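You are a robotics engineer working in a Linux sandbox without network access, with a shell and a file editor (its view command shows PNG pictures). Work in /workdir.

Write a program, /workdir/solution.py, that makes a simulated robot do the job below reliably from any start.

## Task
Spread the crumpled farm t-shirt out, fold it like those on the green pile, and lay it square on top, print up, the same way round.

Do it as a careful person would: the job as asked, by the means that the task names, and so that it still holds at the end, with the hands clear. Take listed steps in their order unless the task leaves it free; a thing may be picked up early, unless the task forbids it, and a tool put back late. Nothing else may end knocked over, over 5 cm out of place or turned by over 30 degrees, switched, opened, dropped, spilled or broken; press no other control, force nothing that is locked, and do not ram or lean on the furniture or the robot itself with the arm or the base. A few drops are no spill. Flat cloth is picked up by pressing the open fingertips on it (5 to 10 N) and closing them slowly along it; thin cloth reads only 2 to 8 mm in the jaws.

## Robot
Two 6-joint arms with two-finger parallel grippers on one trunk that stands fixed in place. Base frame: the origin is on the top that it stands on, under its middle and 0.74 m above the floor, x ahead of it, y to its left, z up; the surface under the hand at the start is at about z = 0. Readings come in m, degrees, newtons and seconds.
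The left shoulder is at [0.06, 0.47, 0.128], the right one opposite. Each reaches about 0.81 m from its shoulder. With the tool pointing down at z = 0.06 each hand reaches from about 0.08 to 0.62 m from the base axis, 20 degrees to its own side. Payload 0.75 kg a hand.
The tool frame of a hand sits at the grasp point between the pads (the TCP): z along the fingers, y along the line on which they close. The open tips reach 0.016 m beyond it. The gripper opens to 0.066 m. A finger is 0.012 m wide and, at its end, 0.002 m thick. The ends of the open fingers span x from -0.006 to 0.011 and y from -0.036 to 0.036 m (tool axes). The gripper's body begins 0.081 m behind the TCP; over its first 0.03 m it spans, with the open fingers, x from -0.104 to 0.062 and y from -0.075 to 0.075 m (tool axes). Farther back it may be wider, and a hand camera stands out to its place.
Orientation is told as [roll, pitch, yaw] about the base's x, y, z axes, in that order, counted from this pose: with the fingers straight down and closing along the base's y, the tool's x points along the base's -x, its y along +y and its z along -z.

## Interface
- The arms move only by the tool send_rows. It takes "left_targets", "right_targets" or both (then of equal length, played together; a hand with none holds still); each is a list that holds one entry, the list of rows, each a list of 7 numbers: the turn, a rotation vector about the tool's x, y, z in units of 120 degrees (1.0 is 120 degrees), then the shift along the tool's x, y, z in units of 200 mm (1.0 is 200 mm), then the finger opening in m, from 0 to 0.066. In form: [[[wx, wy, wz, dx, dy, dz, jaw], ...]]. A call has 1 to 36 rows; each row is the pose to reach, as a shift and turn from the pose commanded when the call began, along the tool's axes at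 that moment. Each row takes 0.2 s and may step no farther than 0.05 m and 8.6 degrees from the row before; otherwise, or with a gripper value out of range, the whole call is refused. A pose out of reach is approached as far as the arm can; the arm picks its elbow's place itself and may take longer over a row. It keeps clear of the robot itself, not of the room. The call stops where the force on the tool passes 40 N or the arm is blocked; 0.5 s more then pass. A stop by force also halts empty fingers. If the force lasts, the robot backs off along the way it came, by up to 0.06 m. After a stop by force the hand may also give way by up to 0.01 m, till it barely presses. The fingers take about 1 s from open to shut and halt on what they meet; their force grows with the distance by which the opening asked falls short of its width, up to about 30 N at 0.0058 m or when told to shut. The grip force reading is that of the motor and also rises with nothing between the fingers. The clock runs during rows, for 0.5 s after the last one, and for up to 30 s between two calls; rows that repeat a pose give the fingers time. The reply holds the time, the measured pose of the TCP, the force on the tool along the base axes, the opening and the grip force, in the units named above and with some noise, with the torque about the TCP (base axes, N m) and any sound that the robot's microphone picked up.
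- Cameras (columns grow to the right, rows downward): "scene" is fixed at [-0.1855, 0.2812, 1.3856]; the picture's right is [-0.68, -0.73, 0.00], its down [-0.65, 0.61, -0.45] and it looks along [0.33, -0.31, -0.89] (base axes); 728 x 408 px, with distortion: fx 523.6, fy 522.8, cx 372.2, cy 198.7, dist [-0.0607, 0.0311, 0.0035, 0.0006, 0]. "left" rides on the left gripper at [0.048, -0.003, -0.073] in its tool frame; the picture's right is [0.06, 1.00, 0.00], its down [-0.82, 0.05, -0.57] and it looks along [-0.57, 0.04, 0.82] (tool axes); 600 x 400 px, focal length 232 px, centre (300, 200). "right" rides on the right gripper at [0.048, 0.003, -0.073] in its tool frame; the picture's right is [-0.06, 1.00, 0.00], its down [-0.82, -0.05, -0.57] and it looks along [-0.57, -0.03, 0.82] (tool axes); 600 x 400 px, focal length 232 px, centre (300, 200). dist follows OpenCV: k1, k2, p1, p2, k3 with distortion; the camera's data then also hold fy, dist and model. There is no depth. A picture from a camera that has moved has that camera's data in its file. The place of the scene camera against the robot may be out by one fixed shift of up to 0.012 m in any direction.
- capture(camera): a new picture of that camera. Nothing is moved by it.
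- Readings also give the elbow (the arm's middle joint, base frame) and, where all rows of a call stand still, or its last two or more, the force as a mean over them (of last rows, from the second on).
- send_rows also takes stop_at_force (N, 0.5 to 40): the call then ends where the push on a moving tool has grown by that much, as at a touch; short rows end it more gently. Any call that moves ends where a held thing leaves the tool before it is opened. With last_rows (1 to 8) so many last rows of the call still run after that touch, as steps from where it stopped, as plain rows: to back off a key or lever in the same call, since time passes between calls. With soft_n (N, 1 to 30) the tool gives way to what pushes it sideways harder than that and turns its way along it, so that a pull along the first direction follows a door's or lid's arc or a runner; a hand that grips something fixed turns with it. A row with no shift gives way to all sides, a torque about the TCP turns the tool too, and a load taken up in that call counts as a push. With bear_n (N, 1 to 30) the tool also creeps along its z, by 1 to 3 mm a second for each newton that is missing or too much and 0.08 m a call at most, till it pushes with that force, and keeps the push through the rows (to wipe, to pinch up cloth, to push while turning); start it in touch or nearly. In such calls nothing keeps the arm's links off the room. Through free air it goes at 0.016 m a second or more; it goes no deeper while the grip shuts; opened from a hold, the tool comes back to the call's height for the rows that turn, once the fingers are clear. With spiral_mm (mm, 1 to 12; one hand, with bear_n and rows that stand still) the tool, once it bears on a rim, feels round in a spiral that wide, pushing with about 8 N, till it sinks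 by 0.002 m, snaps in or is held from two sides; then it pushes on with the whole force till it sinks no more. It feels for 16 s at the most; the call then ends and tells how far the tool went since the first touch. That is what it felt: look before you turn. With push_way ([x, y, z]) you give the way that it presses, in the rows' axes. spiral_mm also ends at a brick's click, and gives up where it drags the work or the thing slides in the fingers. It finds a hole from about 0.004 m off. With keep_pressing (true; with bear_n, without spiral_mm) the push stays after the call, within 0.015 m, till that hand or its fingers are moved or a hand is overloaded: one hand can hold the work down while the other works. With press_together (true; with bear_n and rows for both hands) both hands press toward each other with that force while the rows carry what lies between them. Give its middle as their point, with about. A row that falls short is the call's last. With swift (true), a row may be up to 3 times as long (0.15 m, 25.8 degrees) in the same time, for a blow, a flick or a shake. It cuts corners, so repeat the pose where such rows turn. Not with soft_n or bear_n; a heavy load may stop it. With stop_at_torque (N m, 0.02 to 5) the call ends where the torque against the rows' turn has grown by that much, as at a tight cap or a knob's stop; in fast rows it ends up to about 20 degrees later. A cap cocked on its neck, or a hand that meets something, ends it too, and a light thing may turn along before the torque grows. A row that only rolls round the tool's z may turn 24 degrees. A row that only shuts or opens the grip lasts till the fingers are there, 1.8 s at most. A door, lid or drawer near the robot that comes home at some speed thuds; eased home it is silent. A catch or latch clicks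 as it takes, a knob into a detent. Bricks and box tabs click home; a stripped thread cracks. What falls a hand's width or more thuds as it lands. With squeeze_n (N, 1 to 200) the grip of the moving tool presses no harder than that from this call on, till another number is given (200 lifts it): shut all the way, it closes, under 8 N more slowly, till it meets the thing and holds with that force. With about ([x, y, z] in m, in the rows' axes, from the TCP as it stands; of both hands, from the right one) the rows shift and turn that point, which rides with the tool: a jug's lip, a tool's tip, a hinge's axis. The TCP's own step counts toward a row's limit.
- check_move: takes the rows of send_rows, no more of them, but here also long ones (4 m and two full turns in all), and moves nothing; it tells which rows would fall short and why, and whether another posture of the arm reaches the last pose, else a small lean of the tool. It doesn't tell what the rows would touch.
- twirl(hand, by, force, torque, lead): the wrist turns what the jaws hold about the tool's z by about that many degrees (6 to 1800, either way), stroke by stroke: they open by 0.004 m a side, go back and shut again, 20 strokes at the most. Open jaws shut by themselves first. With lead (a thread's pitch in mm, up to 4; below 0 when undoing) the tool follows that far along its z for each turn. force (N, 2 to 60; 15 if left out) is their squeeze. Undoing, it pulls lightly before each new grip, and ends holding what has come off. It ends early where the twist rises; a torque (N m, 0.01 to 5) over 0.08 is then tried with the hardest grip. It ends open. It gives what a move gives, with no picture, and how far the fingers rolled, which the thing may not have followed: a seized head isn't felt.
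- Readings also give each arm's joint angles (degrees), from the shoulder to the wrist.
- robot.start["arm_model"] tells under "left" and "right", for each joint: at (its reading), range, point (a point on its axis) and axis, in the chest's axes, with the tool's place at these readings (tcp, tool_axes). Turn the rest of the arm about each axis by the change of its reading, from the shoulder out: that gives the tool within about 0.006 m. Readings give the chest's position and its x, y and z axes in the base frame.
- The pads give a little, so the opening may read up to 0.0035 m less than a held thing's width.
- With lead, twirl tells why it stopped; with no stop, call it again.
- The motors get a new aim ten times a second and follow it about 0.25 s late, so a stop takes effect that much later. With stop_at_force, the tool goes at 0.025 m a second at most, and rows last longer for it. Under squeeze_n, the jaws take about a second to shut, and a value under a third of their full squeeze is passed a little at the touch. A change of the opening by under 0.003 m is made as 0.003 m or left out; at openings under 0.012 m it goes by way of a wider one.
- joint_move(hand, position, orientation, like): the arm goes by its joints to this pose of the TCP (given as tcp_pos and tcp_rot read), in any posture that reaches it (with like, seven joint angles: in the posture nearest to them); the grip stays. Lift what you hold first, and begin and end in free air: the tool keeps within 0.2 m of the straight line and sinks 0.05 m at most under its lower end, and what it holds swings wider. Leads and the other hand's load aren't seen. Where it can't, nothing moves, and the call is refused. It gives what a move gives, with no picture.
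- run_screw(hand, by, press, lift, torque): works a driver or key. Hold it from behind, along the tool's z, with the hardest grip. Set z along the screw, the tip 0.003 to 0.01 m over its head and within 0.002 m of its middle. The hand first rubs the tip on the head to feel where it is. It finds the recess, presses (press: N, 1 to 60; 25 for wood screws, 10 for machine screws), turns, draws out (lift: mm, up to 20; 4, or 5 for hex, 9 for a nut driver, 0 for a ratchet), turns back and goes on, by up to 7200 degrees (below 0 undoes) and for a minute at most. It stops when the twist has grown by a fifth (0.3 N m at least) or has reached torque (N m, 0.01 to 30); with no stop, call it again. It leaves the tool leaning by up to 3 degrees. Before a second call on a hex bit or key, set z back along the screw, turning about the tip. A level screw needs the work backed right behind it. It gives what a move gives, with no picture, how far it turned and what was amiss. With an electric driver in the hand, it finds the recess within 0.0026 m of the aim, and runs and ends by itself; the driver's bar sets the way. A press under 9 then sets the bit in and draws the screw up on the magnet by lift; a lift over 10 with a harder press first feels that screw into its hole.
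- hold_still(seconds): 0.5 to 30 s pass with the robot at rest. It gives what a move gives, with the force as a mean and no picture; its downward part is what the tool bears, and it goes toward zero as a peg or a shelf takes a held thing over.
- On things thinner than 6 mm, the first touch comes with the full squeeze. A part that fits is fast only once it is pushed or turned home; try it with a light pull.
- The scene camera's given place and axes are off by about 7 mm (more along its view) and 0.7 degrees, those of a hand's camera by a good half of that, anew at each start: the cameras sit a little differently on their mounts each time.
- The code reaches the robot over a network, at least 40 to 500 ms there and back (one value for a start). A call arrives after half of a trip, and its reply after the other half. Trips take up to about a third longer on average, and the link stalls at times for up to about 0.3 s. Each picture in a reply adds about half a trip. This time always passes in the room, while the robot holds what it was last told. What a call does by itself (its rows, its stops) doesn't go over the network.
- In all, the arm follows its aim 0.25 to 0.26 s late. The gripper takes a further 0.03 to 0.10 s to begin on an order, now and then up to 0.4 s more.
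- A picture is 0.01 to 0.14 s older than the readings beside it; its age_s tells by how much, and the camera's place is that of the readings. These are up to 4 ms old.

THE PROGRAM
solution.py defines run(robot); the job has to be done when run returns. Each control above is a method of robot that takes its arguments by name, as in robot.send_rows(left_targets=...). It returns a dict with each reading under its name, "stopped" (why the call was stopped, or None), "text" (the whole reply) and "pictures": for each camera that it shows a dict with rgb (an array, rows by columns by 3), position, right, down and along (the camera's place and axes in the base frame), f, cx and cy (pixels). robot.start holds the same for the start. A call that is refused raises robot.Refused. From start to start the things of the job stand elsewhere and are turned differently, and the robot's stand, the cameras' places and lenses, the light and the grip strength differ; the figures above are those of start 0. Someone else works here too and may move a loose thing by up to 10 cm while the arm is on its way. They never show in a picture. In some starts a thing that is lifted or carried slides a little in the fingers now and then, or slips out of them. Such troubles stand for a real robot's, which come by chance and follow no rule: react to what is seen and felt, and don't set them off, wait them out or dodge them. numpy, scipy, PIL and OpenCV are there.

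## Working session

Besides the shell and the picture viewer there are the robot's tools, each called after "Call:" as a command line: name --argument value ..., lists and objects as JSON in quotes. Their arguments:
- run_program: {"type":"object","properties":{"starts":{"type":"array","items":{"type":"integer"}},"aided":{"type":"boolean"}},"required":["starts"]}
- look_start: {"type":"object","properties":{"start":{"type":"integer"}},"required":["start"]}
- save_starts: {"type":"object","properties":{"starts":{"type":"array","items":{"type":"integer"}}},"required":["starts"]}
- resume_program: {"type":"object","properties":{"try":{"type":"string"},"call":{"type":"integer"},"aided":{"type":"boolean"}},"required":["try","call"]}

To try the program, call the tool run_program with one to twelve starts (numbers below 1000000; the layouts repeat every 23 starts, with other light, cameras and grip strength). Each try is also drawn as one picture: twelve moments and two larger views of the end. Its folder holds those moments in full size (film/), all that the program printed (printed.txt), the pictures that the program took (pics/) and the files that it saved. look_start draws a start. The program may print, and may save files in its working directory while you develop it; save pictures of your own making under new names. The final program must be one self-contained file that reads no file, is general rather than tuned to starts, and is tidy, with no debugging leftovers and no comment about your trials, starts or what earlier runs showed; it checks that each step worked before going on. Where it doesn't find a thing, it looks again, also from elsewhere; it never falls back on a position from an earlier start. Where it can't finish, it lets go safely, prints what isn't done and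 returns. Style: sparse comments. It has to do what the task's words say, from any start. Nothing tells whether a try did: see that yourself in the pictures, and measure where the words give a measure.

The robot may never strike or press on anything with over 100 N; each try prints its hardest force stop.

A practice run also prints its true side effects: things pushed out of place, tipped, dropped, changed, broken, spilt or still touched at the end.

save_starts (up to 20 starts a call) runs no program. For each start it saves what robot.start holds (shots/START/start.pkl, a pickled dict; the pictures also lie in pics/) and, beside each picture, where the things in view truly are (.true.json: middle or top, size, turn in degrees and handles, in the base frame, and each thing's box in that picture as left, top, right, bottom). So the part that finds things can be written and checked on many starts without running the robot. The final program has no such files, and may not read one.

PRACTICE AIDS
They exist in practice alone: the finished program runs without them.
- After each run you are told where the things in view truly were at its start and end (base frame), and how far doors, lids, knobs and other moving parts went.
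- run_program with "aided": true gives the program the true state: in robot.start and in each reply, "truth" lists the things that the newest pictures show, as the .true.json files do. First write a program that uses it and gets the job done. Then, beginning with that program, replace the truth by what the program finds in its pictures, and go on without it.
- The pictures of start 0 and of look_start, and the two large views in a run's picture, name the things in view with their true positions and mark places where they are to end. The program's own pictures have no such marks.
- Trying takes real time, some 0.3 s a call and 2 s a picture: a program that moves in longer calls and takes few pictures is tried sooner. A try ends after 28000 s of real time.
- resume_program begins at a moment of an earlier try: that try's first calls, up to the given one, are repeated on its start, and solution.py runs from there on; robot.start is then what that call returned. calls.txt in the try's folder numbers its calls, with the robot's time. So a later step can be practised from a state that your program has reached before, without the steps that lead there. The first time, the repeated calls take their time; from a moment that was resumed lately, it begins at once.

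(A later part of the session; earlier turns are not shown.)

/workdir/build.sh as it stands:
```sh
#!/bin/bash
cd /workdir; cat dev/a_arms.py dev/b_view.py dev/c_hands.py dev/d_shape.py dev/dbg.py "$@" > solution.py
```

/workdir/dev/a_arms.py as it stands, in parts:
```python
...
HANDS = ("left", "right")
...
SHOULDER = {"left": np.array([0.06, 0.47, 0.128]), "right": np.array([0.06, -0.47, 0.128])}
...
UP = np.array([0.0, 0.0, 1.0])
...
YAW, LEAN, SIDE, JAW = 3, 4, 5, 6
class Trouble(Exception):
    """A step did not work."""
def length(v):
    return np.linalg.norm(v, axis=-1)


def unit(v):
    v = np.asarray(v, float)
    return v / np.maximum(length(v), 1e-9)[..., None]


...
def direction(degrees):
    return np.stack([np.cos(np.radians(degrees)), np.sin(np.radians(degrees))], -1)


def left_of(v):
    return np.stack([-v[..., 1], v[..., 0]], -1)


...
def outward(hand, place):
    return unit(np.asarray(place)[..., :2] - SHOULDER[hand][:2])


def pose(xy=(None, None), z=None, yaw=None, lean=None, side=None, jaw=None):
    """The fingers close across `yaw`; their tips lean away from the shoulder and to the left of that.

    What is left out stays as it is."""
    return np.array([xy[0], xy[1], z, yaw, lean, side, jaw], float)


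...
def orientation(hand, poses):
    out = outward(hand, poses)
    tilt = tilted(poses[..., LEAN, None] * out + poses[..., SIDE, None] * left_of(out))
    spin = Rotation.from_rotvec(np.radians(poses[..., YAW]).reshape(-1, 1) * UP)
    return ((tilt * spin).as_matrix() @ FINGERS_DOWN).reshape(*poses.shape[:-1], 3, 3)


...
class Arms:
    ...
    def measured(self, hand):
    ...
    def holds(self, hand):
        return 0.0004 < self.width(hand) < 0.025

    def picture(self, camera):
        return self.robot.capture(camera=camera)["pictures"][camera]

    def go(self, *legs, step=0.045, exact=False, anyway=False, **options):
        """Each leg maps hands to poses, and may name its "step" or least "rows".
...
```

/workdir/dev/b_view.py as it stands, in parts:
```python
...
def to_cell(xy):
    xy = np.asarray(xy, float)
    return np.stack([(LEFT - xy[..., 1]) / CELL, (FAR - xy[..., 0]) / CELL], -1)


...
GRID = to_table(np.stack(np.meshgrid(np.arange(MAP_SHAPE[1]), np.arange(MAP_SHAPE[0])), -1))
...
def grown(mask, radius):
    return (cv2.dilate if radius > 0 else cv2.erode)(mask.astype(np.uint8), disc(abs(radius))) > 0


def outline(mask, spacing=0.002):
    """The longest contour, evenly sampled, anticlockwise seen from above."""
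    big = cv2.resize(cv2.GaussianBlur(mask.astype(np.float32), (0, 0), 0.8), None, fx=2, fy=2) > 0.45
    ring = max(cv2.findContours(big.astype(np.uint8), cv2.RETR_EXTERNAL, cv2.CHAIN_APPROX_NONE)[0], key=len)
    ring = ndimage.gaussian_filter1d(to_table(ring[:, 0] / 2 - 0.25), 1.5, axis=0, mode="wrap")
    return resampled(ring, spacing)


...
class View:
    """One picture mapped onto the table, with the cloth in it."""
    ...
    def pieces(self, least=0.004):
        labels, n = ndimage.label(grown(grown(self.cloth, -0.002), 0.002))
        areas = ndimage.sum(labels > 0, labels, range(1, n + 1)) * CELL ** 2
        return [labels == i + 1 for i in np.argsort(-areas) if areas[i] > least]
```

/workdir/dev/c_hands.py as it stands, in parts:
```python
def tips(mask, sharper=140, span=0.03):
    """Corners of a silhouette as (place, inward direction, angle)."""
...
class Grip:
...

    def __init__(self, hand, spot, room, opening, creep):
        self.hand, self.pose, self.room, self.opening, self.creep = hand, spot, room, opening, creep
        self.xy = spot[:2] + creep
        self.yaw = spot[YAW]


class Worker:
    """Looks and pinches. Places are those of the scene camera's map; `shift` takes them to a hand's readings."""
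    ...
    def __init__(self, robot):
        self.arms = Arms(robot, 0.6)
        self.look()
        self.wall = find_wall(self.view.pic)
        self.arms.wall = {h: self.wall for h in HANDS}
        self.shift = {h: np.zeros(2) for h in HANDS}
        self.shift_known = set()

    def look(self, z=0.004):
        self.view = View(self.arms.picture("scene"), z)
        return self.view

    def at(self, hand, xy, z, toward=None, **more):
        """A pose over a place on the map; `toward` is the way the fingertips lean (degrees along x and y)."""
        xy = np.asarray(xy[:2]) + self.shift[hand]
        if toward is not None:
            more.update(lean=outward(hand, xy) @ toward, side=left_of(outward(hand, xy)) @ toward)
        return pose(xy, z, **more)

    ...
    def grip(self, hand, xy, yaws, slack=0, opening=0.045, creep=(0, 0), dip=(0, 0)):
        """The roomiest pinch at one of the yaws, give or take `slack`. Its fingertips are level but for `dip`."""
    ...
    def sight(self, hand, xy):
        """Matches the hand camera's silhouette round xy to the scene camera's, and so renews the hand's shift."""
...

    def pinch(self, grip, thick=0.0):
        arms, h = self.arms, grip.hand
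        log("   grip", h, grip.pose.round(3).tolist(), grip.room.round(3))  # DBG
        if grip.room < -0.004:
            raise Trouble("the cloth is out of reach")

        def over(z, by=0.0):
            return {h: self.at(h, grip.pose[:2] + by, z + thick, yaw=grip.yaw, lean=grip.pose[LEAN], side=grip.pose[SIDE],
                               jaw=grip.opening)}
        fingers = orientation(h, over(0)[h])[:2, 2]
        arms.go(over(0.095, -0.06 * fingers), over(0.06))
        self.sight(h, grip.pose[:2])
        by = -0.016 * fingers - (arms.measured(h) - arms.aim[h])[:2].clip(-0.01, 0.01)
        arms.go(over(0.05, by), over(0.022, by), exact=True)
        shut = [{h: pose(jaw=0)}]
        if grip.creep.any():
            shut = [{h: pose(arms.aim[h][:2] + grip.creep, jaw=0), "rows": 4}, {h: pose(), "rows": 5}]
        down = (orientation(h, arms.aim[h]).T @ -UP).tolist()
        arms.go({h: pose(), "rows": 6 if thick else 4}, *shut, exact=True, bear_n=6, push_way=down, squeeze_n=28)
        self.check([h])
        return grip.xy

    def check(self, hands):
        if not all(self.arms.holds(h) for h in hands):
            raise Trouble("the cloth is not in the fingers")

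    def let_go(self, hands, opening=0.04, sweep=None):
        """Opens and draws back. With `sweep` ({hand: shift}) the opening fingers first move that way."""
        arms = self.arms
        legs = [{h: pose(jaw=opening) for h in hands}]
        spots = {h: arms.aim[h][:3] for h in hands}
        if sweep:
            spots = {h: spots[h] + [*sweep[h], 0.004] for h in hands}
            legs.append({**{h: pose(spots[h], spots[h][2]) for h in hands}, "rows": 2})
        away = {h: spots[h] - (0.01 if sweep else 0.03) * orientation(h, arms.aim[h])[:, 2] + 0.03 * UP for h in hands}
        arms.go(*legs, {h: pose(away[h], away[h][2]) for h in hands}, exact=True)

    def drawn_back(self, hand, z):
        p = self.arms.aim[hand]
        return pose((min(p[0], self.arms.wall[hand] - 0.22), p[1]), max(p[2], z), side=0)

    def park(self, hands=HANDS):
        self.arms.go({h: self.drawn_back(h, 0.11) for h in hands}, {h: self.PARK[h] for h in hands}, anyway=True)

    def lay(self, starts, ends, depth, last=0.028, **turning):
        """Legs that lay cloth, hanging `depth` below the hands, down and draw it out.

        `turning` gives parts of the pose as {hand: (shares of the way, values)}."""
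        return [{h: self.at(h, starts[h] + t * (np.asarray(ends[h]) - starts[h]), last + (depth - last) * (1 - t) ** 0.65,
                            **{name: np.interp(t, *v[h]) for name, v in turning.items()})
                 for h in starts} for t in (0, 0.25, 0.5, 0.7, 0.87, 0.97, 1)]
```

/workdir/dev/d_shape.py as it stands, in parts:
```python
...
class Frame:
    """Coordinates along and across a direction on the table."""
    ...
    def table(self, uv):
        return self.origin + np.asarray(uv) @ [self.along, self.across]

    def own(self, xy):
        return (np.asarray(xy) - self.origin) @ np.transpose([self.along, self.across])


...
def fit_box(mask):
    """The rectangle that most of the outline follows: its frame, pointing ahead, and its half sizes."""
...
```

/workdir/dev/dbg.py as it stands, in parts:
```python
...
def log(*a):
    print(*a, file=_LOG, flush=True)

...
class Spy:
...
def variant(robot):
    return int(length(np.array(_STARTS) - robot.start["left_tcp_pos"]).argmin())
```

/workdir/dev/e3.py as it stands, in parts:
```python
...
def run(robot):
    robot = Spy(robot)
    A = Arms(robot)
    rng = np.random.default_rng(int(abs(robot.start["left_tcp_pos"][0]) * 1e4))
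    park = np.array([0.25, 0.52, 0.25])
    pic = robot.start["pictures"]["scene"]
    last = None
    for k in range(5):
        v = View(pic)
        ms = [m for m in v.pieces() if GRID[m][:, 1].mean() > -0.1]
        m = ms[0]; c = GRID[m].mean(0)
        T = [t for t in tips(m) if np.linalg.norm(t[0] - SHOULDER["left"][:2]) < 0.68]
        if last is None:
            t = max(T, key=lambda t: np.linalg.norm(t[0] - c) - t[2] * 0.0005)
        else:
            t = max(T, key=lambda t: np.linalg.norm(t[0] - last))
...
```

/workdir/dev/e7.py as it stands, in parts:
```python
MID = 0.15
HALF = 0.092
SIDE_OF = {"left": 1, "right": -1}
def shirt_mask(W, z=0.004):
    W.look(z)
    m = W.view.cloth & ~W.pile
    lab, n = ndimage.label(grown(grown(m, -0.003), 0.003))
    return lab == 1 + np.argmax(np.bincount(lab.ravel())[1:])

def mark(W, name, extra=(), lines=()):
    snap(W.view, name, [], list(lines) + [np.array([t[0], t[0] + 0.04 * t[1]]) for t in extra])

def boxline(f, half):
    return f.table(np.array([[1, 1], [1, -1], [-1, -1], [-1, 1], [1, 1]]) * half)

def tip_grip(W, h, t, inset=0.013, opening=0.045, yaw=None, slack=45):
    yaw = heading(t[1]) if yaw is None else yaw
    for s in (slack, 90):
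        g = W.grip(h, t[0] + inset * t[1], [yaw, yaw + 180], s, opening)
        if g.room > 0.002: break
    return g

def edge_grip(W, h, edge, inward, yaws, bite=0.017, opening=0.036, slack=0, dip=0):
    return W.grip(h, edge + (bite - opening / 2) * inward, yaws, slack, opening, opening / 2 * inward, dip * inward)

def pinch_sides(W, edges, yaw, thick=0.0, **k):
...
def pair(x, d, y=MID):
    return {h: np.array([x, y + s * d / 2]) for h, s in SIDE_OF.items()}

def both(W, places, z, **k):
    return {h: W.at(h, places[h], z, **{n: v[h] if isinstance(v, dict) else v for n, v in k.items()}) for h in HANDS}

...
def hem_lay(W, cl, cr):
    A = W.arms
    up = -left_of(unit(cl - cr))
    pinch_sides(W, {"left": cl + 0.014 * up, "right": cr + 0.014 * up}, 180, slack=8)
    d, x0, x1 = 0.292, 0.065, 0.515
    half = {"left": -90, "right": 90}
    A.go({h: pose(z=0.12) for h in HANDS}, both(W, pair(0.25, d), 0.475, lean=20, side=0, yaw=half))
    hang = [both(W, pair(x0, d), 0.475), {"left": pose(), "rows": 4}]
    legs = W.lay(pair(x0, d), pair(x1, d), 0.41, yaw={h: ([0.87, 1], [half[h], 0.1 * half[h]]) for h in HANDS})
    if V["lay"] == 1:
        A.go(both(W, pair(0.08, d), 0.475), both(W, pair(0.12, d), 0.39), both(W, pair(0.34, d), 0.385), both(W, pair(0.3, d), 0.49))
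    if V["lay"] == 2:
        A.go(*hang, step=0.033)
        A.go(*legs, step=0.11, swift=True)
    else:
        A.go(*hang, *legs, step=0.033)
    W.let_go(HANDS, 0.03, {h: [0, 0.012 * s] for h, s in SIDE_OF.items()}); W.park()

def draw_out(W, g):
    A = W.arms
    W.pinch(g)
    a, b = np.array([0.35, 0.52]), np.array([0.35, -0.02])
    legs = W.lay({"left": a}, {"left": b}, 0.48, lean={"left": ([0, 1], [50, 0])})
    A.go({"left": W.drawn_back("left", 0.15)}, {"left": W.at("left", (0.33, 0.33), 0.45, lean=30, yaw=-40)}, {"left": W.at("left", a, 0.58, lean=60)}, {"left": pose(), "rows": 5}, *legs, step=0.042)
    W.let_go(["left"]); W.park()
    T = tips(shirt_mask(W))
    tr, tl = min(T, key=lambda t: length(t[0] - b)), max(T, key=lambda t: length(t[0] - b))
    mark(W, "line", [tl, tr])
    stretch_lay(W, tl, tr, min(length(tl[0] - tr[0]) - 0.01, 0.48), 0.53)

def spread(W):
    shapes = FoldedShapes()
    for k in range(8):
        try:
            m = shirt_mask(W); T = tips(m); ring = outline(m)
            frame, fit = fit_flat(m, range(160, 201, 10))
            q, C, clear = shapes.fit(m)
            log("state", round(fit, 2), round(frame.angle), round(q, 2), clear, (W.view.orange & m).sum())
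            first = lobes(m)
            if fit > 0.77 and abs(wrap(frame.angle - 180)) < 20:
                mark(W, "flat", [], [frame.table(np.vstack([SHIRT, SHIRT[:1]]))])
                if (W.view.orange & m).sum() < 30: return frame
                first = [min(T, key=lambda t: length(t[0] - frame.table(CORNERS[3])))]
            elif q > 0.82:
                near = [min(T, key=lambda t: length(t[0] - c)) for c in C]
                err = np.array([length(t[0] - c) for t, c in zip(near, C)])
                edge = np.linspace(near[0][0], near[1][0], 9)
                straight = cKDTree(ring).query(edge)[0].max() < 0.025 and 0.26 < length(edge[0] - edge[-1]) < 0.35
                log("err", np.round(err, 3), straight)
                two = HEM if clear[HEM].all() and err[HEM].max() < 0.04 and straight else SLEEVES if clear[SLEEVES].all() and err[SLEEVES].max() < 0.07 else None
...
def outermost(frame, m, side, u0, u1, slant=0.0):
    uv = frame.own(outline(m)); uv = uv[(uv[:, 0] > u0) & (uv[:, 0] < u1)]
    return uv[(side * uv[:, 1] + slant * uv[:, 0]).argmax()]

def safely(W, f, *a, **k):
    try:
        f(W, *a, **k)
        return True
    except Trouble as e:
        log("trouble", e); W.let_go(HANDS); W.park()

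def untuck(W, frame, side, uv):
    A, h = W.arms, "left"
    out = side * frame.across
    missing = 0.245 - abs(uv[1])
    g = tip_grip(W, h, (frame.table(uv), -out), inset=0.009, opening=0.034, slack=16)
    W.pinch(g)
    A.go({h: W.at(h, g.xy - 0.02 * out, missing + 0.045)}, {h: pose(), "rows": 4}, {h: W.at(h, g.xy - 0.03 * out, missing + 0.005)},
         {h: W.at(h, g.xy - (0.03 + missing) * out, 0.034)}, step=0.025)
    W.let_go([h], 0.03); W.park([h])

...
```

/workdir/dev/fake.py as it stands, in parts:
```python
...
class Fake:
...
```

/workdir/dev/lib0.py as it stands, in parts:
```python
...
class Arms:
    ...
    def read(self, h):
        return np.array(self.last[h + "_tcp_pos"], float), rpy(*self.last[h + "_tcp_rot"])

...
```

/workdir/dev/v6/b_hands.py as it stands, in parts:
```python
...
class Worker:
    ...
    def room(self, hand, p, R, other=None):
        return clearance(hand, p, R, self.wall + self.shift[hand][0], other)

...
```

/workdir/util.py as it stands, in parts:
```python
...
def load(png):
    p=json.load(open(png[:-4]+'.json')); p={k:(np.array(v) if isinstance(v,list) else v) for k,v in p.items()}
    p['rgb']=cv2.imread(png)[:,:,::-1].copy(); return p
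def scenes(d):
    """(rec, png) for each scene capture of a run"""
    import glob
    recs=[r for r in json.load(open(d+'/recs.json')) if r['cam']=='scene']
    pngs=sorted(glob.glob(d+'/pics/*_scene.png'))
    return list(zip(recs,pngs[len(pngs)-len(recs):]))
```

View /workdir/v/a.jpg

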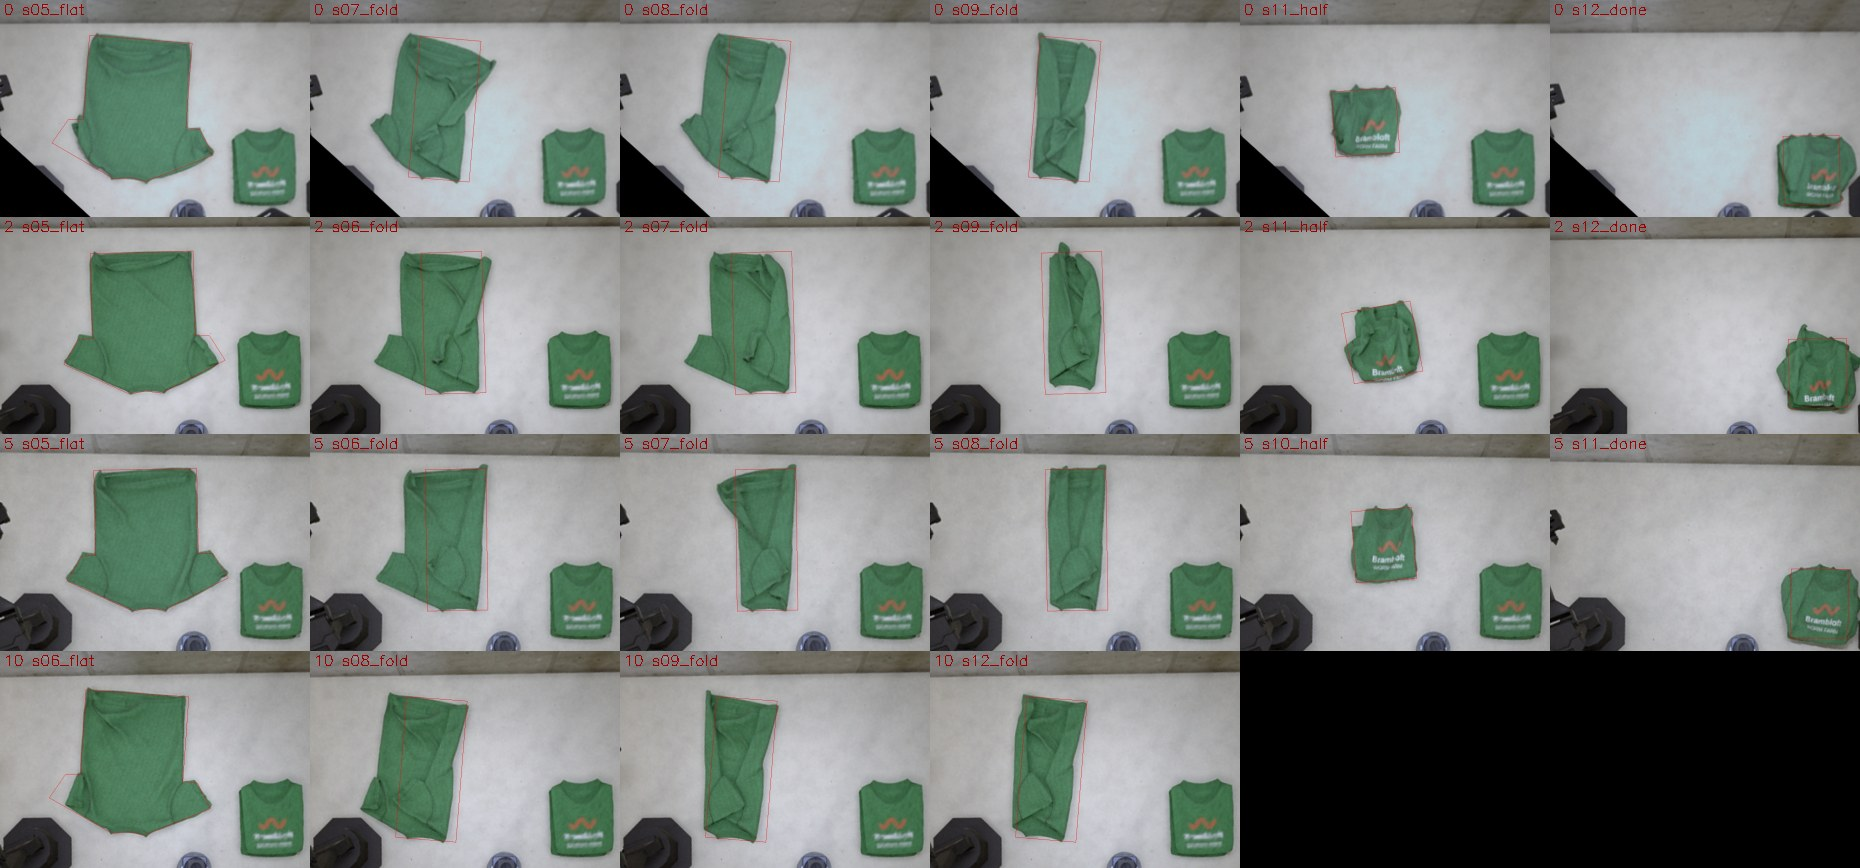

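```bash
cd /workdir && cp dev/c_hands.py dev/c_hands_e7.py && python3 - <<'EOF'
import re
s=open('dev/c_hands.py').read()
s=s.replace('''    def __init__(self, hand, spot, room, opening, creep):
        self.hand, self.pose, self.room, self.opening, self.creep = hand, spot, room, opening, creep
''','''    def __init__(self, hand, spot, room, opening, creep):
        self.hand, self.pose, self.room, self.opening, self.creep = hand, spot, room, opening, creep
        self.inward = unit(creep)
''')
old=s[s.index("    def pinch(self"):s.index("    def check(self")]
new='''    def pinch(self, grip, thick=0.0):
        arms, h = self.arms, grip.hand
        log("   grip", h, grip.pose.round(3).tolist(), grip.room.round(3))  # DBG
        if grip.room < -0.004:
            raise Trouble("the cloth is out of reach")

        def over(z, by=0.0):
            return {h: self.at(h, grip.pose[:2] + by, z + thick, yaw=grip.yaw, lean=grip.pose[LEAN], side=grip.pose[SIDE],
                               jaw=grip.opening)}
        fingers = orientation(h, over(0)[h])[:2, 2]
        arms.go(over(0.095, -0.06 * fingers), over(0.06))
        for deeper in (0, 0.006):
            self.sight(h, grip.pose[:2])
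            by = deeper * grip.inward - 0.016 * fingers - (arms.measured(h) - arms.aim[h])[:2].clip(-0.01, 0.01)
            arms.go(over(0.05, by), over(0.022, by), exact=True)
            shut = [{h: pose(jaw=0)}]
            if grip.creep.any():
                shut = [{h: pose(arms.aim[h][:2] + grip.creep, jaw=0), "rows": 4}, {h: pose(), "rows": 5}]
            down = (orientation(h, arms.aim[h]).T @ -UP).tolist()
            arms.go({h: pose(), "rows": 6 if thick else 4}, *shut, exact=True, bear_n=6, push_way=down, squeeze_n=28)
            if arms.holds(h):
                return grip.xy + deeper * grip.inward
            log("   MISSED")  # DBG
            arms.go({h: pose(z=0.05)}, {**over(0.06), "rows": 4}, exact=True)
        raise Trouble("the fingers did not catch the cloth")

'''
s=s.replace(old,new)
old=s[s.index("    def let_go(self"):s.index("    def drawn_back(self")]
new='''    def let_go(self, hands, opening=0.04, sweep=None):
        """Opens and draws back. With `sweep` ({hand: shift}) the hands move that way as they open."""
        arms = self.arms
        legs = [{h: pose(jaw=opening) for h in hands}]
        spots = {h: arms.aim[h][:3] for h in hands}
        if sweep:
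            spots = {h: spots[h] + [*sweep[h], 0.003] for h in hands}
            legs = [{**{h: pose((arms.aim[h][:2] + spots[h][:2]) / 2, jaw=opening) for h in hands}, "rows": 3},
                    {**{h: pose(spots[h], spots[h][2]) for h in hands}, "rows": 3}]
        away = {h: spots[h] - (0.01 if sweep else 0.03) * orientation(h, arms.aim[h])[:, 2] + 0.03 * UP for h in hands}
        arms.go(*legs, {h: pose(away[h], away[h][2]) for h in hands}, exact=True)

    def lag(self, hand):
        return (self.arms.aim[hand] - self.arms.measured(hand))[:3]

'''
s=s.replace(old,new)
open('dev/c_hands.py','w').write(s)

s=open('dev/e7.py').read()
head=s[:s.index("def untuck(")]
head=head.replace("MID = 0.15\nHALF = 0.092","MID = 0.14\nHALF = 0.088\nLOOP = 0.024")
head=head.replace("        if g.room > 0.002: break\n    return g","        if g.room > 0.002: break\n    g.inward = t[1]\n    return g")
old=head[head.index("    d, x0, x1 = 0.292"):head.index("def draw_out(")]
new='''    d, x0, x1 = V["d"], 0.065, W.wall - 0.112
    half = {"left": -90, "right": 90}
    A.go({h: pose(z=0.12) for h in HANDS}, both(W, pair(0.25, d - 0.02), 0.475, lean=20, side=0, yaw=half))
    A.go(both(W, pair(x0, d), 0.475), {"left": pose(), "rows": 4}, step=0.033)
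    log("   HEMGAP", round(A.measured("left")[1] - A.measured("right")[1], 3), (A.now["right_force"][1] - A.now["left_force"][1]) / 2)
    A.go(*W.lay(pair(x0, d), pair(x1, d), 0.41, yaw={h: ([0.87, 1], [half[h], 0.1 * half[h]]) for h in HANDS}), step=0.11, swift=True)
    W.let_go(HANDS, 0.03, {h: [0, 0.02 * s] for h, s in SIDE_OF.items()}); W.park()

'''
head=head.replace(old,new)
head=head.replace("if (W.view.orange & m).sum() < 30: return frame","if (W.view.orange & m).sum() < 30 or k < 99: return frame").replace("for k in range(8):","for k in range(5):")
tail='''def free_edges(W):
    """Points of the cloth's outline that border on bare table."""
    labels, n = ndimage.label(grown(grown(W.view.cloth & ~W.pile, -0.003), 0.003))
    ring = np.vstack([outline(labels == i) for i in 1 + np.flatnonzero(np.bincount(labels.ravel())[1:] > 150)])
    c, r = np.round(to_cell(ring)).astype(int).T
    return ring[~grown(W.view.dark | ~W.view.seen | W.pile, 0.008)[r, c]]

def follow(frame, before, points, side):
    """The frame, moved along with the half of the outline that is not being folded."""
    kept = frame.own(before)
    tree = cKDTree(kept[side * kept[:, 1] < 0.06])
    q = [*frame.table([0.25, 0]), frame.angle]
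    def moved(q): return Frame(q[:2] - 0.25 * direction(q[2]), q[2])
    for scale in (0.015, 0.004):
        uv = moved(q).own(points)
        use = side * uv[:, 1] < 0.045
        weight = np.interp(uv[use, 0], [0.1, 0.3], [0.5, 1])
        q = optimize.least_squares(lambda q: weight * tree.query(moved(q).own(points[use]))[0], q, x_scale=[0.01, 0.01, 2], loss="cauchy", f_scale=scale).x
    return moved(q)

def edge_at(frame, points, side, u0, u1):
    uv = frame.own(points) * [1, side]
    v = uv[(uv[:, 0] > u0) & (uv[:, 0] < u1) & (uv[:, 1] > 0.04), 1]
    return np.median(v) if len(v) > 4 else np.nan

def profile(name, frame, points, side):
    log("   PROFILE", name, side, frame.origin.round(3), round(frame.angle, 1), [round(1000 * edge_at(frame, points, side, u - 0.015, u + 0.015), 0) for u in (0.03, 0.1, 0.17, 0.22, 0.27, 0.32, 0.37)])

def carry_over(W, g, end):
    A, h = W.arms, "left"
    W.pinch(g)
    way, reach = unit(end - g.xy), length(end - g.xy)
    out = outward(h, g.xy + W.shift[h])
    first = g.pose[LEAN] * out + g.pose[SIDE] * left_of(out)
    legs = []
    for a in np.radians(np.arange(30, 181, 30)):
        t = (1 - np.cos(a)) / 2
        legs.append({h: W.at(h, g.xy + t * reach * way, 0.02 + 0.014 * t + 0.38 * reach * np.sin(a), toward=(1 - t) * first - t * 40 * way)})
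    A.go(*legs, step=0.03)
    W.check([h])
    return way

def guide(frame):
    return [frame.table([[0, -HALF], [0.43, -HALF], [0.43, HALF], [0, HALF], [0, -HALF]])]

def fold_sleeve(W, frame, side, m):
    A, h, out = W.arms, "left", side * frame.across
    uv = outermost(frame, m, side, 0.27, 0.37)
    log("   sleeve", side, uv.round(3))
    if abs(uv[1]) < HALF + 0.02: return
    g = tip_grip(W, h, (frame.table(uv), -out), inset=0.009, opening=0.034, slack=16)
    carry_over(W, g, frame.table([uv[0] + 0.012, side * (2 * HALF - abs(uv[1]) + 0.009 + LOOP + 0.012)]))
    for k in range(4):
        W.look(0.007); points = free_edges(W)
        now = follow(frame, outline(m), points, side)
        profile("held", now, points, side); mark(W, "held", [], guide(now))
        more = edge_at(now, points, side, 0.27, 0.38) - HALF
        if not more > 0.003 or k == 3: break
        A.go({h: pose(A.aim[h][:2] - min(1.8 * more, 0.06) * out)}, step=0.02, exact=True)
    W.let_go([h], 0.026, {h: -0.016 * out}); W.park([h])

def fold_hem(W, frame, side, m):
    h, out = "left", side * frame.across
    uv = outermost(frame, m, side, -0.03, 0.08, -0.6)
    log("   hem", side, uv.round(3))
    if abs(uv[1]) < HALF + 0.012: return
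    g = edge_grip(W, h, frame.table(uv) - 0.012 * out, frame.along, [frame.angle - 270], slack=24)
    carry_over(W, g, frame.table([0.02, side * (2 * HALF - 0.156 + 0.012 + 0.006)]))
    W.let_go([h], 0.026, {h: -0.016 * out}); W.park([h])

def fold_rest(W, frame, side, m):
    h, out = "left", side * frame.across
    uv = outermost(frame, m, side, -0.03, 0.42)
    if abs(uv[1]) < HALF + 0.025: return True
    log("   rest", side, uv.round(3))
    g = tip_grip(W, h, (frame.table(uv), -out), inset=0.009, opening=0.034, slack=16)
    carry_over(W, g, frame.table([uv[0], side * (2 * HALF - abs(uv[1]) + 0.009)]))
    W.let_go([h], 0.026, {h: -0.016 * out}); W.park([h])

def side_folds(W, frame):
    m = shirt_mask(W, 0.007)
    for side in (1, -1):
        for f in ((fold_hem, fold_sleeve) if V["hem_first"] else (fold_sleeve, fold_hem)) + (fold_rest,):
            try:
                if f(W, frame, side, m): continue
            except Trouble as e:
                log("trouble", e); W.let_go(["left"]); W.park(["left"])
            before, m = outline(m), shirt_mask(W, 0.007)
            frame = follow(frame, before, outline(m), side)
            profile(f.__name__, frame, outline(m), side); mark(W, "fold", [], guide(frame))
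    profile("strip", frame, outline(m), 1)
    return frame

def side_edges(m, box, u):
    uv = box.own(outline(m)); band = uv[abs(uv[:, 0] - u) < 0.008]
    return {h: box.table([u, np.median(band[s * band[:, 1] > 0, 1])]) for h, s in SIDE_OF.items()}

def find_pile(W):
    return fit_box(View(W.view.pic, 0.02).cloth & View(W.view.pic, 0.031).cloth & W.pile)

def half_fold(W):
    A = W.arms
    m = shirt_mask(W, 0.007); box, half = fit_box(m)
    pile, size = find_pile(W)
    uv = box.own(outline(m)); neck = uv[:, 0].min()
    hem = np.percentile(uv[(abs(uv[:, 1]) < 0.06) & (uv[:, 0] > 0), 0], 70)
    log("STRIP", box.origin.round(3), round(box.angle, 1), (2 * half).round(3), neck.round(3), hem.round(3))
    GAP, OVER = 0.042, 0.035
    hem = np.clip(pile.origin[0] + size[0] + 0.215 - box.origin[0], hem - 0.07, hem - 0.015)
    edges = side_edges(m, box, neck + GAP)
    def line(u, d, v=0): return {h: box.table([u, v + s * d / 2]) for h, s in SIDE_OF.items()}
    goal = line(hem + OVER - GAP, 0.16)
    A.go(both(W, goal, 0.11, yaw=box.angle, lean=30, side=0, jaw=0.036), both(W, goal, 0.075))
    for h in HANDS: W.sight(h, goal[h])
    there = dict(W.shift)
    A.go({h: pose(z=0.12) for h in HANDS}, {"left": W.at("left", edges["left"] + [0.08, 0.14], 0.15, yaw=-100, lean=0), "right": W.at("right", edges["right"] + [0.05, -0.02], 0.13, yaw=100, lean=10)})
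    d = pinch_sides(W, edges, 180, 0.006, bite=0.018, slack=8, dip=4) + 0.012
    turn = {h: box.angle - 90 * s for h, s in SIDE_OF.items()}
    def raised(places, z, **k):
        leg = both(W, places, z, **k)
        for h in HANDS: leg[h][2] += 0.04 * length(leg[h][:2] - SHOULDER[h][:2])
        return leg
    first = raised(line(neck + GAP + 0.015, d), 0.06, lean=28)
    W.shift = {h: (W.shift[h] + there[h]) / 2 for h in HANDS}
    top = hem - 0.225
    A.go(first, raised(line(top, d), 0.235, yaw=turn, lean=30, side=0), step=0.03)
    W.check(HANDS)
    W.look(0.007); uv = box.own(free_edges(W)); mid = uv[(abs(uv[:, 1]) < 0.05) & (uv[:, 0] > hem - 0.07), 0]
    sides = [np.median(uv[(s * uv[:, 1] > 0.03) & (abs(uv[:, 0] - hem + 0.04) < 0.025), 1]) for s in (1, -1)]
    log("LIFTED", round(hem, 3), len(mid), np.round(np.percentile(mid, 70), 3) if len(mid) else None, np.round(sides, 3))
    if len(mid) > 12: hem = np.percentile(mid, 70)
    v = np.clip(np.nan_to_num(np.mean(sides)), -0.025, 0.025)
    mark(W, "lifted", [], [boxline(box, half), box.table([[hem, v - 0.1], [hem, v + 0.1]])])
    W.shift = there
    end = hem + OVER - GAP
    legs = W.lay(line(top, d), line(end, d, v), 0.25, 0.045, yaw={h: ([0.15, 0.97], [turn[h], box.angle]) for h in HANDS})[1:]
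    A.go(*legs[:-1], step=0.025)
    for h in HANDS: legs[-1][h][:3] += W.lag(h).clip(-0.012, 0.012) * [1, 1, 0.5]
    A.go(legs[-1], step=0.02)
    W.look(0.02); mark(W, "over", [], [box.table([[hem, v - 0.1], [hem, v + 0.1]])])
    W.let_go(HANDS, 0.03, {h: 0.022 * s * box.across for h, s in SIDE_OF.items()}); W.park()
    m = shirt_mask(W, 0.012); box, half = fit_box(m)
    log("PACKET", box.origin.round(3), round(box.angle, 1), (2 * half).round(3))
    mark(W, "half", [], [boxline(box, half)])

def logo(W, z, near, reach=0.075):
    found = View(W.view.pic, z).orange & (length(GRID - near) < reach)
    return GRID[found].mean(0) if found.sum() > 40 else None

def transfer(W):
    A = W.arms
    m = shirt_mask(W, 0.012); box, half = fit_box(m)
    pile, size = find_pile(W)
    log("PILE", pile.origin.round(3), round(pile.angle, 1), (2 * size).round(3))
    spot = logo(W, 0.022, box.origin)
    spot = None if spot is None else box.own(spot)
    u = V["from_fold"] - half[0]
    edges = side_edges(m, box, u)
    v = box.own((edges["left"] + edges["right"]) / 2)[1]
    d = pinch_sides(W, edges, 0, 0.016, bite=0.022, opening=0.038, slack=8, dip=V["dip"]) + 0.01
    for h in HANDS: A.picture(h)
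    fix = np.zeros(2)
    def held(f, z, **k):
        return both(W, {h: f.table([u, v + s * d / 2]) + fix for h, s in SIDE_OF.items()}, z, yaw=f.angle, side=0, **k)
    def seen(name, f, z):
        W.look(z); mark(W, name, [], [boxline(pile, size), boxline(f, half)])
        now = None if spot is None else logo(W, z, f.table(spot), 0.065)
        off = np.zeros(2) if now is None else now - f.table(spot)
        log("   SEEN", name, off.round(3), [W.lag(h).round(3) for h in HANDS])
        return off
    ahead = max(box.own(pile.origin)[0] * -1, size[0] + half[0] + 0.025)
    start = Frame(pile.table([min(ahead, W.wall - 0.03 - half[0] - pile.origin[0]), 0]), pile.angle)
    z, lean = V["slide_z"], {"left": 42, "right": 15}
    mid = Frame((box.origin + start.origin) / 2, pile.angle)
    mid = Frame(mid.table([u, 0]) - u * direction(pile.angle + V["trail"]), pile.angle + V["trail"])
    A.go(held(box, z, lean=28), held(mid, z + 0.003, lean=30), held(start, z + 0.006, lean=lean), step=0.022)
    W.check(HANDS)
    seen("slid", start, 0.022)
    def on(short): return Frame(pile.table([short, 0]), pile.angle)
    high = V["high"]
    A.go(held(on(size[0] + half[0] + 0.01), high), held(on(0.11), high, lean={"left": 42, "right": 0}), step=0.02)
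    fix[1] -= 0.7 * seen("mid", on(0.11), 0.062)[1]
    A.go(held(on(0.03), 0.082, lean={"left": 42, "right": -14}), step=0.02)
    fix -= seen("short", on(0.03), 0.062).clip(-0.025, 0.025)
    last = held(on(0), 0.066, lean={"left": 42, "right": -18})
    for h in HANDS: last[h][2] += W.lag(h)[2].clip(0, 0.015)
    A.go(last, step=0.015)
    seen("there", on(0), 0.062)
    for h in HANDS: A.picture(h)
    W.let_go(HANDS, 0.03, {"left": 0.02 * pile.across, "right": -0.012 * pile.across})
    A.go({h: pose(z=0.16) for h in HANDS}, anyway=True); W.park()
    seen("done", on(0), 0.055)

V = {}
def run(robot):
    robot = Spy(robot)
    W = Worker(robot); A = W.arms
    pm = [m for m in W.view.pieces() if GRID[m][:, 1].mean() < -0.1][0]
    W.pile = grown(pm, 0.006)
    k = variant(robot)
    V.update(d=(0.305, 0.325)[k % 2], hem_first=k // 2 % 2, from_fold=(0.02, 0.04)[k // 6], dip=(14, 22)[k % 2], trail=(0, 0, 30)[k % 3], slide_z=(0.036, 0.055)[k // 3 % 2], high=(0.095, 0.115)[k // 4 % 2])
    log("variant", k, V)
    frame = spread(W)
    if frame:
        side_folds(W, frame)
        (safely(W, half_fold) or safely(W, half_fold)) and (safely(W, transfer) or safely(W, transfer))
'''
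open('dev/e8.py','w').write(head+tail)
EOF
./build.sh dev/e8.py && cat /tmp/t1.py; grep -n "pic scene" runs/012_start5/log.txt | cut -c1-30 | tr '\n' ' '; grep -n "STRIP\|PACKET\|state\|side " runs/012_start5/log.txt
```

```text
import sys,glob; sys.path.insert(0,'/workdir/dev'); sys.path.insert(0,'/workdir')
from fake import *
import util,time
def pics(d):
    return {r['n']:util.load(p) for r,p in util.scenes('/workdir/runs/'+d)}
def moved(p,dx,dy):
    q=dict(p); q['position']=p['position']+[dx,dy,0]; return q
P=pics('009_start10'); Q=pics('009_start6'); R=pics('009_start13'); print(list(P),list(Q),list(R))
f=Fake(10); f.cur=P[1]
W=S.Worker(f); W.pile=S.grown(S.drawn(np.array([[0,-.105],[.3,-.105],[.3,-.4],[0,-.4]])),0.002); W.wall=0.6; W.arms.wall={h:0.6 for h in S.HANDS}
def stage(name,pic,fn):
    f.cur=pic; t=time.time(); print('==',name)
    try: fn()
    except S.Trouble as e: print('TROUBLE',e); W.park()
    print('   cpu',round(time.time()-t,1))
K=list(P)
def hem():
    T=S.tips(S.shirt_mask(W)); n=[min(T,key=lambda t:S.length(t[0]-c))[0] for c in ([0.2,0.3],[0.2,0])]; print(n); S.hem_lay(W,*n)
for lay in (0,1,2):
    S.V['lay']=lay; stage('hem',moved(P[45],0,0.02),hem)
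fr=S.Frame([0.54,0.15],180)
stage('sleeves',moved(R[49],-0.02,0.02),lambda:S.sleeves(W,fr))
for c in (0,1):
    S.V['corner']=c; stage('sides',moved(P[56],-0.02,0.02),lambda:S.side_folds(W,fr))
S.V['over']=0.01
for c in (0,1):
    S.V['roll']=c; f.pics=[moved(P[K[-1]],-0.02,0.02),moved(P[K[-1]],-0.15,0.02)]; stage('half',f.cur,lambda:S.half_fold(W))
fb=S.fit_box
for c in (0,1):
    seq=[(S.Frame([0.31,0.15],0),np.array([0.11,0.093])),(S.Frame([0.153,-0.233],0),np.array([0.115,0.095]))]
    S.fit_box=lambda m:seq.pop(0); S.side_edges=lambda m,b,u:{h:b.table([u,s*0.093]) for h,s in S.SIDE_OF.items()}
    S.V['end']=c; stage('transfer',moved(Q[list(Q)[-1]],0.08,0.02),lambda:S.transfer(W))
1:#1 pic scene t=None ([[0.136 3:#2 pic scene t=None ([[0.136 15:#11 pic scene t=None ([[0.3 35:#26 pic scene t=None ([[0.4 58:#41 pic scene t=None ([[0.1 79:#55 pic scene t=None ([[0.5 82:#56 pic scene t=None ([[0.5 86:#57 pic scene t=None ([[0.5 97:#65 pic scene t=None ([[0.5 111:#73 pic scene t=None ([[0. 122:#81 pic scene t=None ([[0. 125:#82 pic scene t=None ([[0. 141:#93 pic scene t=None ([[0. 145:#97 pic scene t=None ([[0. 147:#98 pic scene t=None ([[0. 165:#111 pic scene t=None ([[0 167:#113 pic scene t=None ([[0 174:#120 pic scene t=None ([[0 4:state 0.1 191 0.0 None 0
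37:state 0.58 215 0.95 [ True False  True  True] 0
60:state 0.61 206 0.95 [ True  True  True  True] 0
81:state 0.96 181 0.97 [ True  True  True  True] 0
87:   side 1 sleeve [0.318 0.241]
98:   side 1 hem [-0.009  0.094]
99:   side 1 rest [-0.005  0.094]
100:   side 1 rest [-0.005  0.094]
101:   side -1 sleeve [ 0.327 -0.244]
112:   side -1 hem [ 0.048 -0.145]
123:   side -1 rest [ 0.173 -0.085]
124:   side -1 rest [ 0.173 -0.085]
126:STRIP [0.344 0.14 ] -1.7 [0.423 0.16 ] -0.217
146:PACKET [0.324 0.145] 4.3 [0.217 0.184]
```

```bash
cd /workdir && cat > /tmp/t1.py <<'EOF'
import sys,glob; sys.path.insert(0,'/workdir/dev'); sys.path.insert(0,'/workdir')
from fake import *
import util,time
def pics(d):
    return {r['n']:util.load(p) for r,p in util.scenes('/workdir/runs/'+d)}
def moved(p,dx,dy):
    q=dict(p); q['position']=p['position']+[dx,dy,0]; return q
P=pics('012_start5')
f=Fake(5); f.cur=P[1]
W=S.Worker(f); W.pile=S.grown([m for m in W.view.pieces() if S.GRID[m][:, 1].mean() < -0.1][0],0.006); print(W.wall)
def stage(name,pic,fn):
    f.cur=pic; t=time.time(); c=f.r['clock']; print('==',name)
    try: fn()
    except S.Trouble as e: print('TROUBLE',e); W.park()
    print('   cpu',round(time.time()-t,1),'robot',round(f.r['clock']-c,1))
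def hem():
    T=S.tips(S.shirt_mask(W)); n=[min(T,key=lambda t:S.length(t[0]-c))[0] for c in ([0.15,0.3],[0.15,0])]; print(n); S.hem_lay(W,*n)
S.V.update(d=0.325)
stage('hem',P[41],hem)
fr=S.Frame([0.53,0.15],180)
for c in (0,1):
    S.V['hem_first']=c; f.pics=[P[k] for k in ((57,65,65,65,65,65,65,65,65,73,81,81,81) if c==0 else (57,57,65,65,65,65,65,73,81,81,81,81))]; stage('sides',P[57],lambda:S.side_folds(W,fr))
f.pics=[P[82],P[93],P[97],P[97]]; stage('half',f.cur,lambda:S.half_fold(W))
for ff,dip,trail,sz,hi in ((0.02,14,0,0.036,0.095),(0.04,22,30,0.055,0.115),(0.02,22,30,0.036,0.115)):
    S.V.update(from_fold=ff,dip=dip,trail=trail,slide_z=sz,high=hi); f.pics=[]
    stage('transfer',P[98],lambda:S.transfer(W))
EOF
python3 /tmp/t1.py; grep -v "^#" /tmp/t/log.txt | cut -c1-170 | head -90
```

```text
0.6
== hem
[array([0.17975573, 0.30514257]), array([ 0.20318817, -0.01003784])]
   cpu 1.2 robot 35.8
== sides
t 69.8 rows 3 tight (-0.044, 'left', 2, [0.21, -0.03, 0.03, -90.09, -35.19, 19.01, 0.0])
t 72.0 rows 7 tight (-0.07, 'left', 6, [0.21, -0.06, 0.07, -90.09, -35.19, 19.01, 0.0])
t 77.2 rows 22 tight (-0.05, 'left', 0, [0.21, -0.06, 0.08, -90.09, -27.26, 17.83, 0.0])
   cpu 2.0 robot 75.8
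== sides
t 179.4 rows 7 tight (-0.036, 'left', 6, [0.21, 0.0, 0.07, -90.09, -35.19, 19.01, 0.0])
t 184.0 rows 19 tight (0.002, 'left', 0, [0.21, 0.0, 0.08, -90.09, -28.55, 16.38, 0.0])
   cpu 1.9 robot 72.4
== half
t 188.4 rows 18 tight (-0.0, 'right', 9, [0.42, -0.12, 0.14, 0.66, 37.53, 8.63, 0.0])
   cpu 1.5 robot 40.8
== transfer
t 254.2 rows 7 tight (-0.005, 'right', 6, [0.08, -0.33, 0.11, -0.21, -22.0, -0.0, 0.0])
   cpu 2.1 robot 35.0
== transfer
t 289.8 rows 7 tight (-0.017, 'right', 6, [0.11, -0.34, 0.11, -0.21, -18.0, -0.0, 0.0])
t 291.2 rows 3 tight (0.005, 'right', 0, [0.11, -0.34, 0.12, -0.21, -24.39, -0.0, 0.0])
   cpu 1.5 robot 35.6
== transfer
t 325.8 rows 7 tight (-0.007, 'right', 6, [0.08, -0.34, 0.11, -0.21, -22.0, -0.0, 0.0])
   cpu 1.7 robot 36.0
   grip right [0.217, -0.01, 0.018, 184.252, 0.0, 0.0, 0.0] 0.069
   sight right [0. 0.] [0. 0.] 1.0 954.0
   grip left [0.194, 0.307, 0.018, -175.748, 0.0, 0.0, 0.0] 0.049
   sight left [0. 0.] [0. 0.] 1.0 772.0
   HEMGAP 0.325 -0.4
   sleeve 1 [0.291 0.256]
   grip left [0.239, -0.097, 0.018, -90.0, 11.447, -3.602, 0.0] 0.029
   sight left [0. 0.] [0.    0.002] 0.98 788.0
   PROFILE held 1 [0.53 0.15] 179.9 [np.float64(100.0), np.float64(94.0), np.float64(91.0), np.float64(89.0), np.float64(87.0), np.float64(83.0), np.float64(79.0)]
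   PROFILE fold_sleeve 1 [0.53 0.15] 179.9 [np.float64(100.0), np.float64(94.0), np.float64(91.0), np.float64(89.0), np.float64(87.0), np.float64(83.0), np.float64(79.0)]
   hem 1 [-0.03   0.104]
   grip left [0.561, 0.058, 0.018, -66.09, 35.721, -18.0, 0.0] -0.013
trouble the cloth is out of reach
   PROFILE fold_hem 1 [0.53 0.15] 179.9 [np.float64(100.0), np.float64(94.0), np.float64(91.0), np.float64(89.0), np.float64(87.0), np.float64(83.0), np.float64(79.0)]
   sleeve -1 [ 0.306 -0.226]
   grip left [0.224, 0.367, 0.018, -90.09, 0.0, 0.0, 0.0] 0.034
   sight left [0.    0.002] [0. 0.] 0.98 861.0
   PROFILE held -1 [0.53 0.15] 179.9 [np.float64(145.0), np.float64(142.0), np.float64(140.0), np.float64(150.0), np.float64(201.0), np.float64(207.0), np.float64(103.0)]
   PROFILE held -1 [0.53 0.15] 179.9 [np.float64(145.0), np.float64(142.0), np.float64(140.0), np.float64(150.0), np.float64(201.0), np.float64(207.0), np.float64(103.0)]
   PROFILE held -1 [0.53 0.15] 179.9 [np.float64(145.0), np.float64(142.0), np.float64(140.0), np.float64(150.0), np.float64(201.0), np.float64(207.0), np.float64(103.0)]
   PROFILE held -1 [0.53 0.15] 179.9 [np.float64(145.0), np.float64(142.0), np.float64(140.0), np.float64(150.0), np.float64(201.0), np.float64(207.0), np.float64(103.0)]
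   PROFILE fold_sleeve -1 [0.53 0.15] 179.9 [np.float64(145.0), np.float64(142.0), np.float64(140.0), np.float64(150.0), np.float64(201.0), np.float64(207.0), np.float64(
   hem -1 [-0.009 -0.136]
   grip left [0.54, 0.273, 0.018, -114.09, 1.28, 35.977, 0.0] 0.005
   sight left [0.    0.002] [ 0.002 -0.002] 0.99 952.0
   PROFILE fold_hem -1 [0.53  0.151] 180.1 [np.float64(131.0), np.float64(95.0), np.float64(70.0), np.float64(68.0), np.float64(64.0), np.float64(62.0), np.float64(62.0)]
   rest -1 [ 0.035 -0.133]
   grip left [0.495, 0.275, 0.018, -89.871, 0.0, 0.0, 0.0] 0.022
   sight left [0.002 0.   ] [0.    0.002] 0.98 999.0
   PROFILE fold_rest -1 [0.532 0.149] 179.6 [np.float64(67.0), np.float64(71.0), np.float64(70.0), np.float64(68.0), np.float64(65.0), np.float64(63.0), np.float64(63.0)]
   PROFILE strip 1 [0.532 0.149] 179.6 [np.float64(98.0), np.float64(94.0), np.float64(91.0), np.float64(91.0), np.float64(88.0), np.float64(84.0), np.float64(77.0)]
   hem 1 [-0.009  0.159]
   grip left [0.54, 0.003, 0.018, -66.0, 37.075, -15.015, 0.0] 0.007
   sight left [0.002 0.002] [-0.002  0.   ] 0.99 531.0
   PROFILE fold_hem 1 [0.53 0.15] 180.0 [np.float64(161.0), np.float64(164.0), np.float64(164.0), np.float64(183.0), np.float64(241.0), np.float64(227.0), np.float64(139.
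   sleeve 1 [0.291 0.256]
   grip left [0.239, -0.097, 0.018, -90.0, 7.629, -2.409, 0.0] 0.018
   sight left [0.    0.002] [0. 0.] 0.98 854.0
   PROFILE held 1 [0.53 0.15] 179.9 [np.float64(100.0), np.float64(94.0), np.float64(91.0), np.float64(89.0), np.float64(87.0), np.float64(83.0), np.float64(79.0)]
   PROFILE fold_sleeve 1 [0.53 0.15] 179.9 [np.float64(100.0), np.float64(94.0), np.float64(91.0), np.float64(89.0), np.float64(87.0), np.float64(83.0), np.float64(79.0)]
   hem -1 [-0.009 -0.136]
   grip left [0.54, 0.273, 0.018, -114.09, 1.28, 35.977, 0.0] 0.005
   sight left [0.    0.002] [ 0.002 -0.002] 0.99 952.0
   PROFILE fold_hem -1 [0.53 0.15] 179.9 [np.float64(145.0), np.float64(142.0), np.float64(140.0), np.float64(150.0), np.float64(201.0), np.float64(207.0), np.float64(103
   sleeve -1 [ 0.306 -0.226]
   grip left [0.224, 0.367, 0.018, -90.09, 0.0, 0.0, 0.0] 0.037
   sight left [0.002 0.   ] [-0.002  0.002] 0.98 909.0
   PROFILE held -1 [0.53 0.15] 179.9 [np.float64(145.0), np.float64(142.0), np.float64(140.0), np.float64(150.0), np.float64(201.0), np.float64(207.0), np.float64(103.0)]
   PROFILE held -1 [0.53 0.15] 179.9 [np.float64(145.0), np.float64(142.0), np.float64(140.0), np.float64(150.0), np.float64(201.0), np.float64(207.0), np.float64(103.0)]
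   PROFILE held -1 [0.53  0.151] 180.1 [np.float64(131.0), np.float64(95.0), np.float64(70.0), np.float64(68.0), np.float64(64.0), np.float64(62.0), np.float64(62.0)]
   PROFILE fold_sleeve -1 [0.534 0.149] 179.7 [np.float64(67.0), np.float64(71.0), np.float64(70.0), np.float64(68.0), np.float64(66.0), np.float64(63.0), np.float64(63.0
   PROFILE strip 1 [0.534 0.149] 179.7 [np.float64(98.0), np.float64(94.0), np.float64(91.0), np.float64(91.0), np.float64(88.0), np.float64(84.0), np.float64(77.0)]
STRIP [0.344 0.14 ] -1.7 [0.423 0.16 ] -0.217 0.212
   sight left [0.    0.002] [-0.002 -0.002] 0.98 1000.0
   sight right [0. 0.] [-0.002  0.   ] 0.99 1184.0
   grip right [0.166, 0.074, 0.018, 178.257, 3.95, 0.633, 0.0] 0.039
   sight right [-0.002  0.   ] [0.004 0.   ] 0.99 975.0
   grip left [0.171, 0.215, 0.018, -181.743, 3.632, -1.675, 0.0] 0.025
   sight left [-0.002  0.   ] [0.004 0.   ] 1.0 961.0
LIFTED 0.142 0 None [nan nan]
PACKET [0.324 0.145] 4.3 [0.217 0.184]
PILE [ 0.146 -0.236] -0.2 [0.216 0.18 ]
   grip right [0.243, 0.049, 0.018, 4.472, 12.821, 5.623, 0.0] 0.07
   sight right [-0.002  0.   ] [0.002 0.   ] 0.99 957.0
   grip left [0.229, 0.226, 0.018, 4.472, 12.134, -6.984, 0.0] 0.042
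   sight left [-0.002  0.   ] [0.002 0.002] 0.99 1008.0
   SEEN slid [0. 0.] [array([-0., -0., -0.]), array([-0., -0., -0.])]
   SEEN mid [0. 0.] [array([0., 0., 0.]), array([-0., -0.,  0.])]
   SEEN short [-0.039  0.015] [array([0., 0., 0.]), array([-0.,  0.,  0.])]
   SEEN there [-0.01  0.02] [array([ 0., -0.,  0.]), array([-0., -0.,  0.])]
   SEEN done [-0.009  0.018] [array([0., 0., 0.]), array([0., 0., 0.])]
PILE [ 0.146 -0.236] -0.2 [0.216 0.18 ]
   grip right [0.263, 0.05, 0.018, 4.472, 19.81, 9.569, 0.0] 0.059
   sight right [0. 0.] [ 0.002 -0.002] 0.99 1203.0
   grip left [0.249, 0.23, 0.018, 4.472, 4.82, -32.199, 0.0] 0.02
   sight left [0.    0.002] [0.002 0.   ] 0.99 1172.0
   SEEN slid [0. 0.] [array([ 0., -0.,  0.]), array([-0., -0.,  0.])]
   SEEN mid [0. 0.] [array([ 0., -0.,  0.]), array([-0.,  0.,  0.])]
   SEEN short [-0.039  0.015] [array([ 0., -0.,  0.]), array([-0.,  0.,  0.])]
   SEEN there [-0.01  0.02] [array([ 0., -0.,  0.]), array([-0., -0.,  0.])]
   SEEN done [-0.009  0.018] [array([0., 0., 0.]), array([0., 0., 0.])]
PILE [ 0.146 -0.236] -0.2 [0.216 0.18 ]
   grip right [0.243, 0.049, 0.018, 4.472, 20.076, 8.998, 0.0] 0.059
   sight right [ 0.002 -0.002] [-0.002  0.   ] 0.99 983.0
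   grip left [0.229, 0.226, 0.018, 4.472, 2.526, -38.751, 0.0] 0.018
   sight left [0.002 0.002] [0. 0.] 0.99 1008.0
   SEEN slid [0. 0.] [array([-0., -0., -0.]), array([-0., -0., -0.])]
   SEEN mid [0. 0.] [array([0., 0., 0.]), array([-0., -0.,  0.])]
   SEEN short [-0.039  0.015] [array([0., 0., 0.]), array([-0.,  0.,  0.])]
   SEEN there [-0.01  0.02] [array([ 0., -0.,  0.]), array([-0., -0.,  0.])]
numpy/_core/fromnumeric.py:3860: RuntimeWarning: Mean of empty slice.
  return _methods._mean(a, axis=axis, dtype=dtype,
numpy/_core/_methods.py:144: RuntimeWarning: invalid value encountered in scalar divide
  ret = ret.dtype.type(ret / rcount)
```

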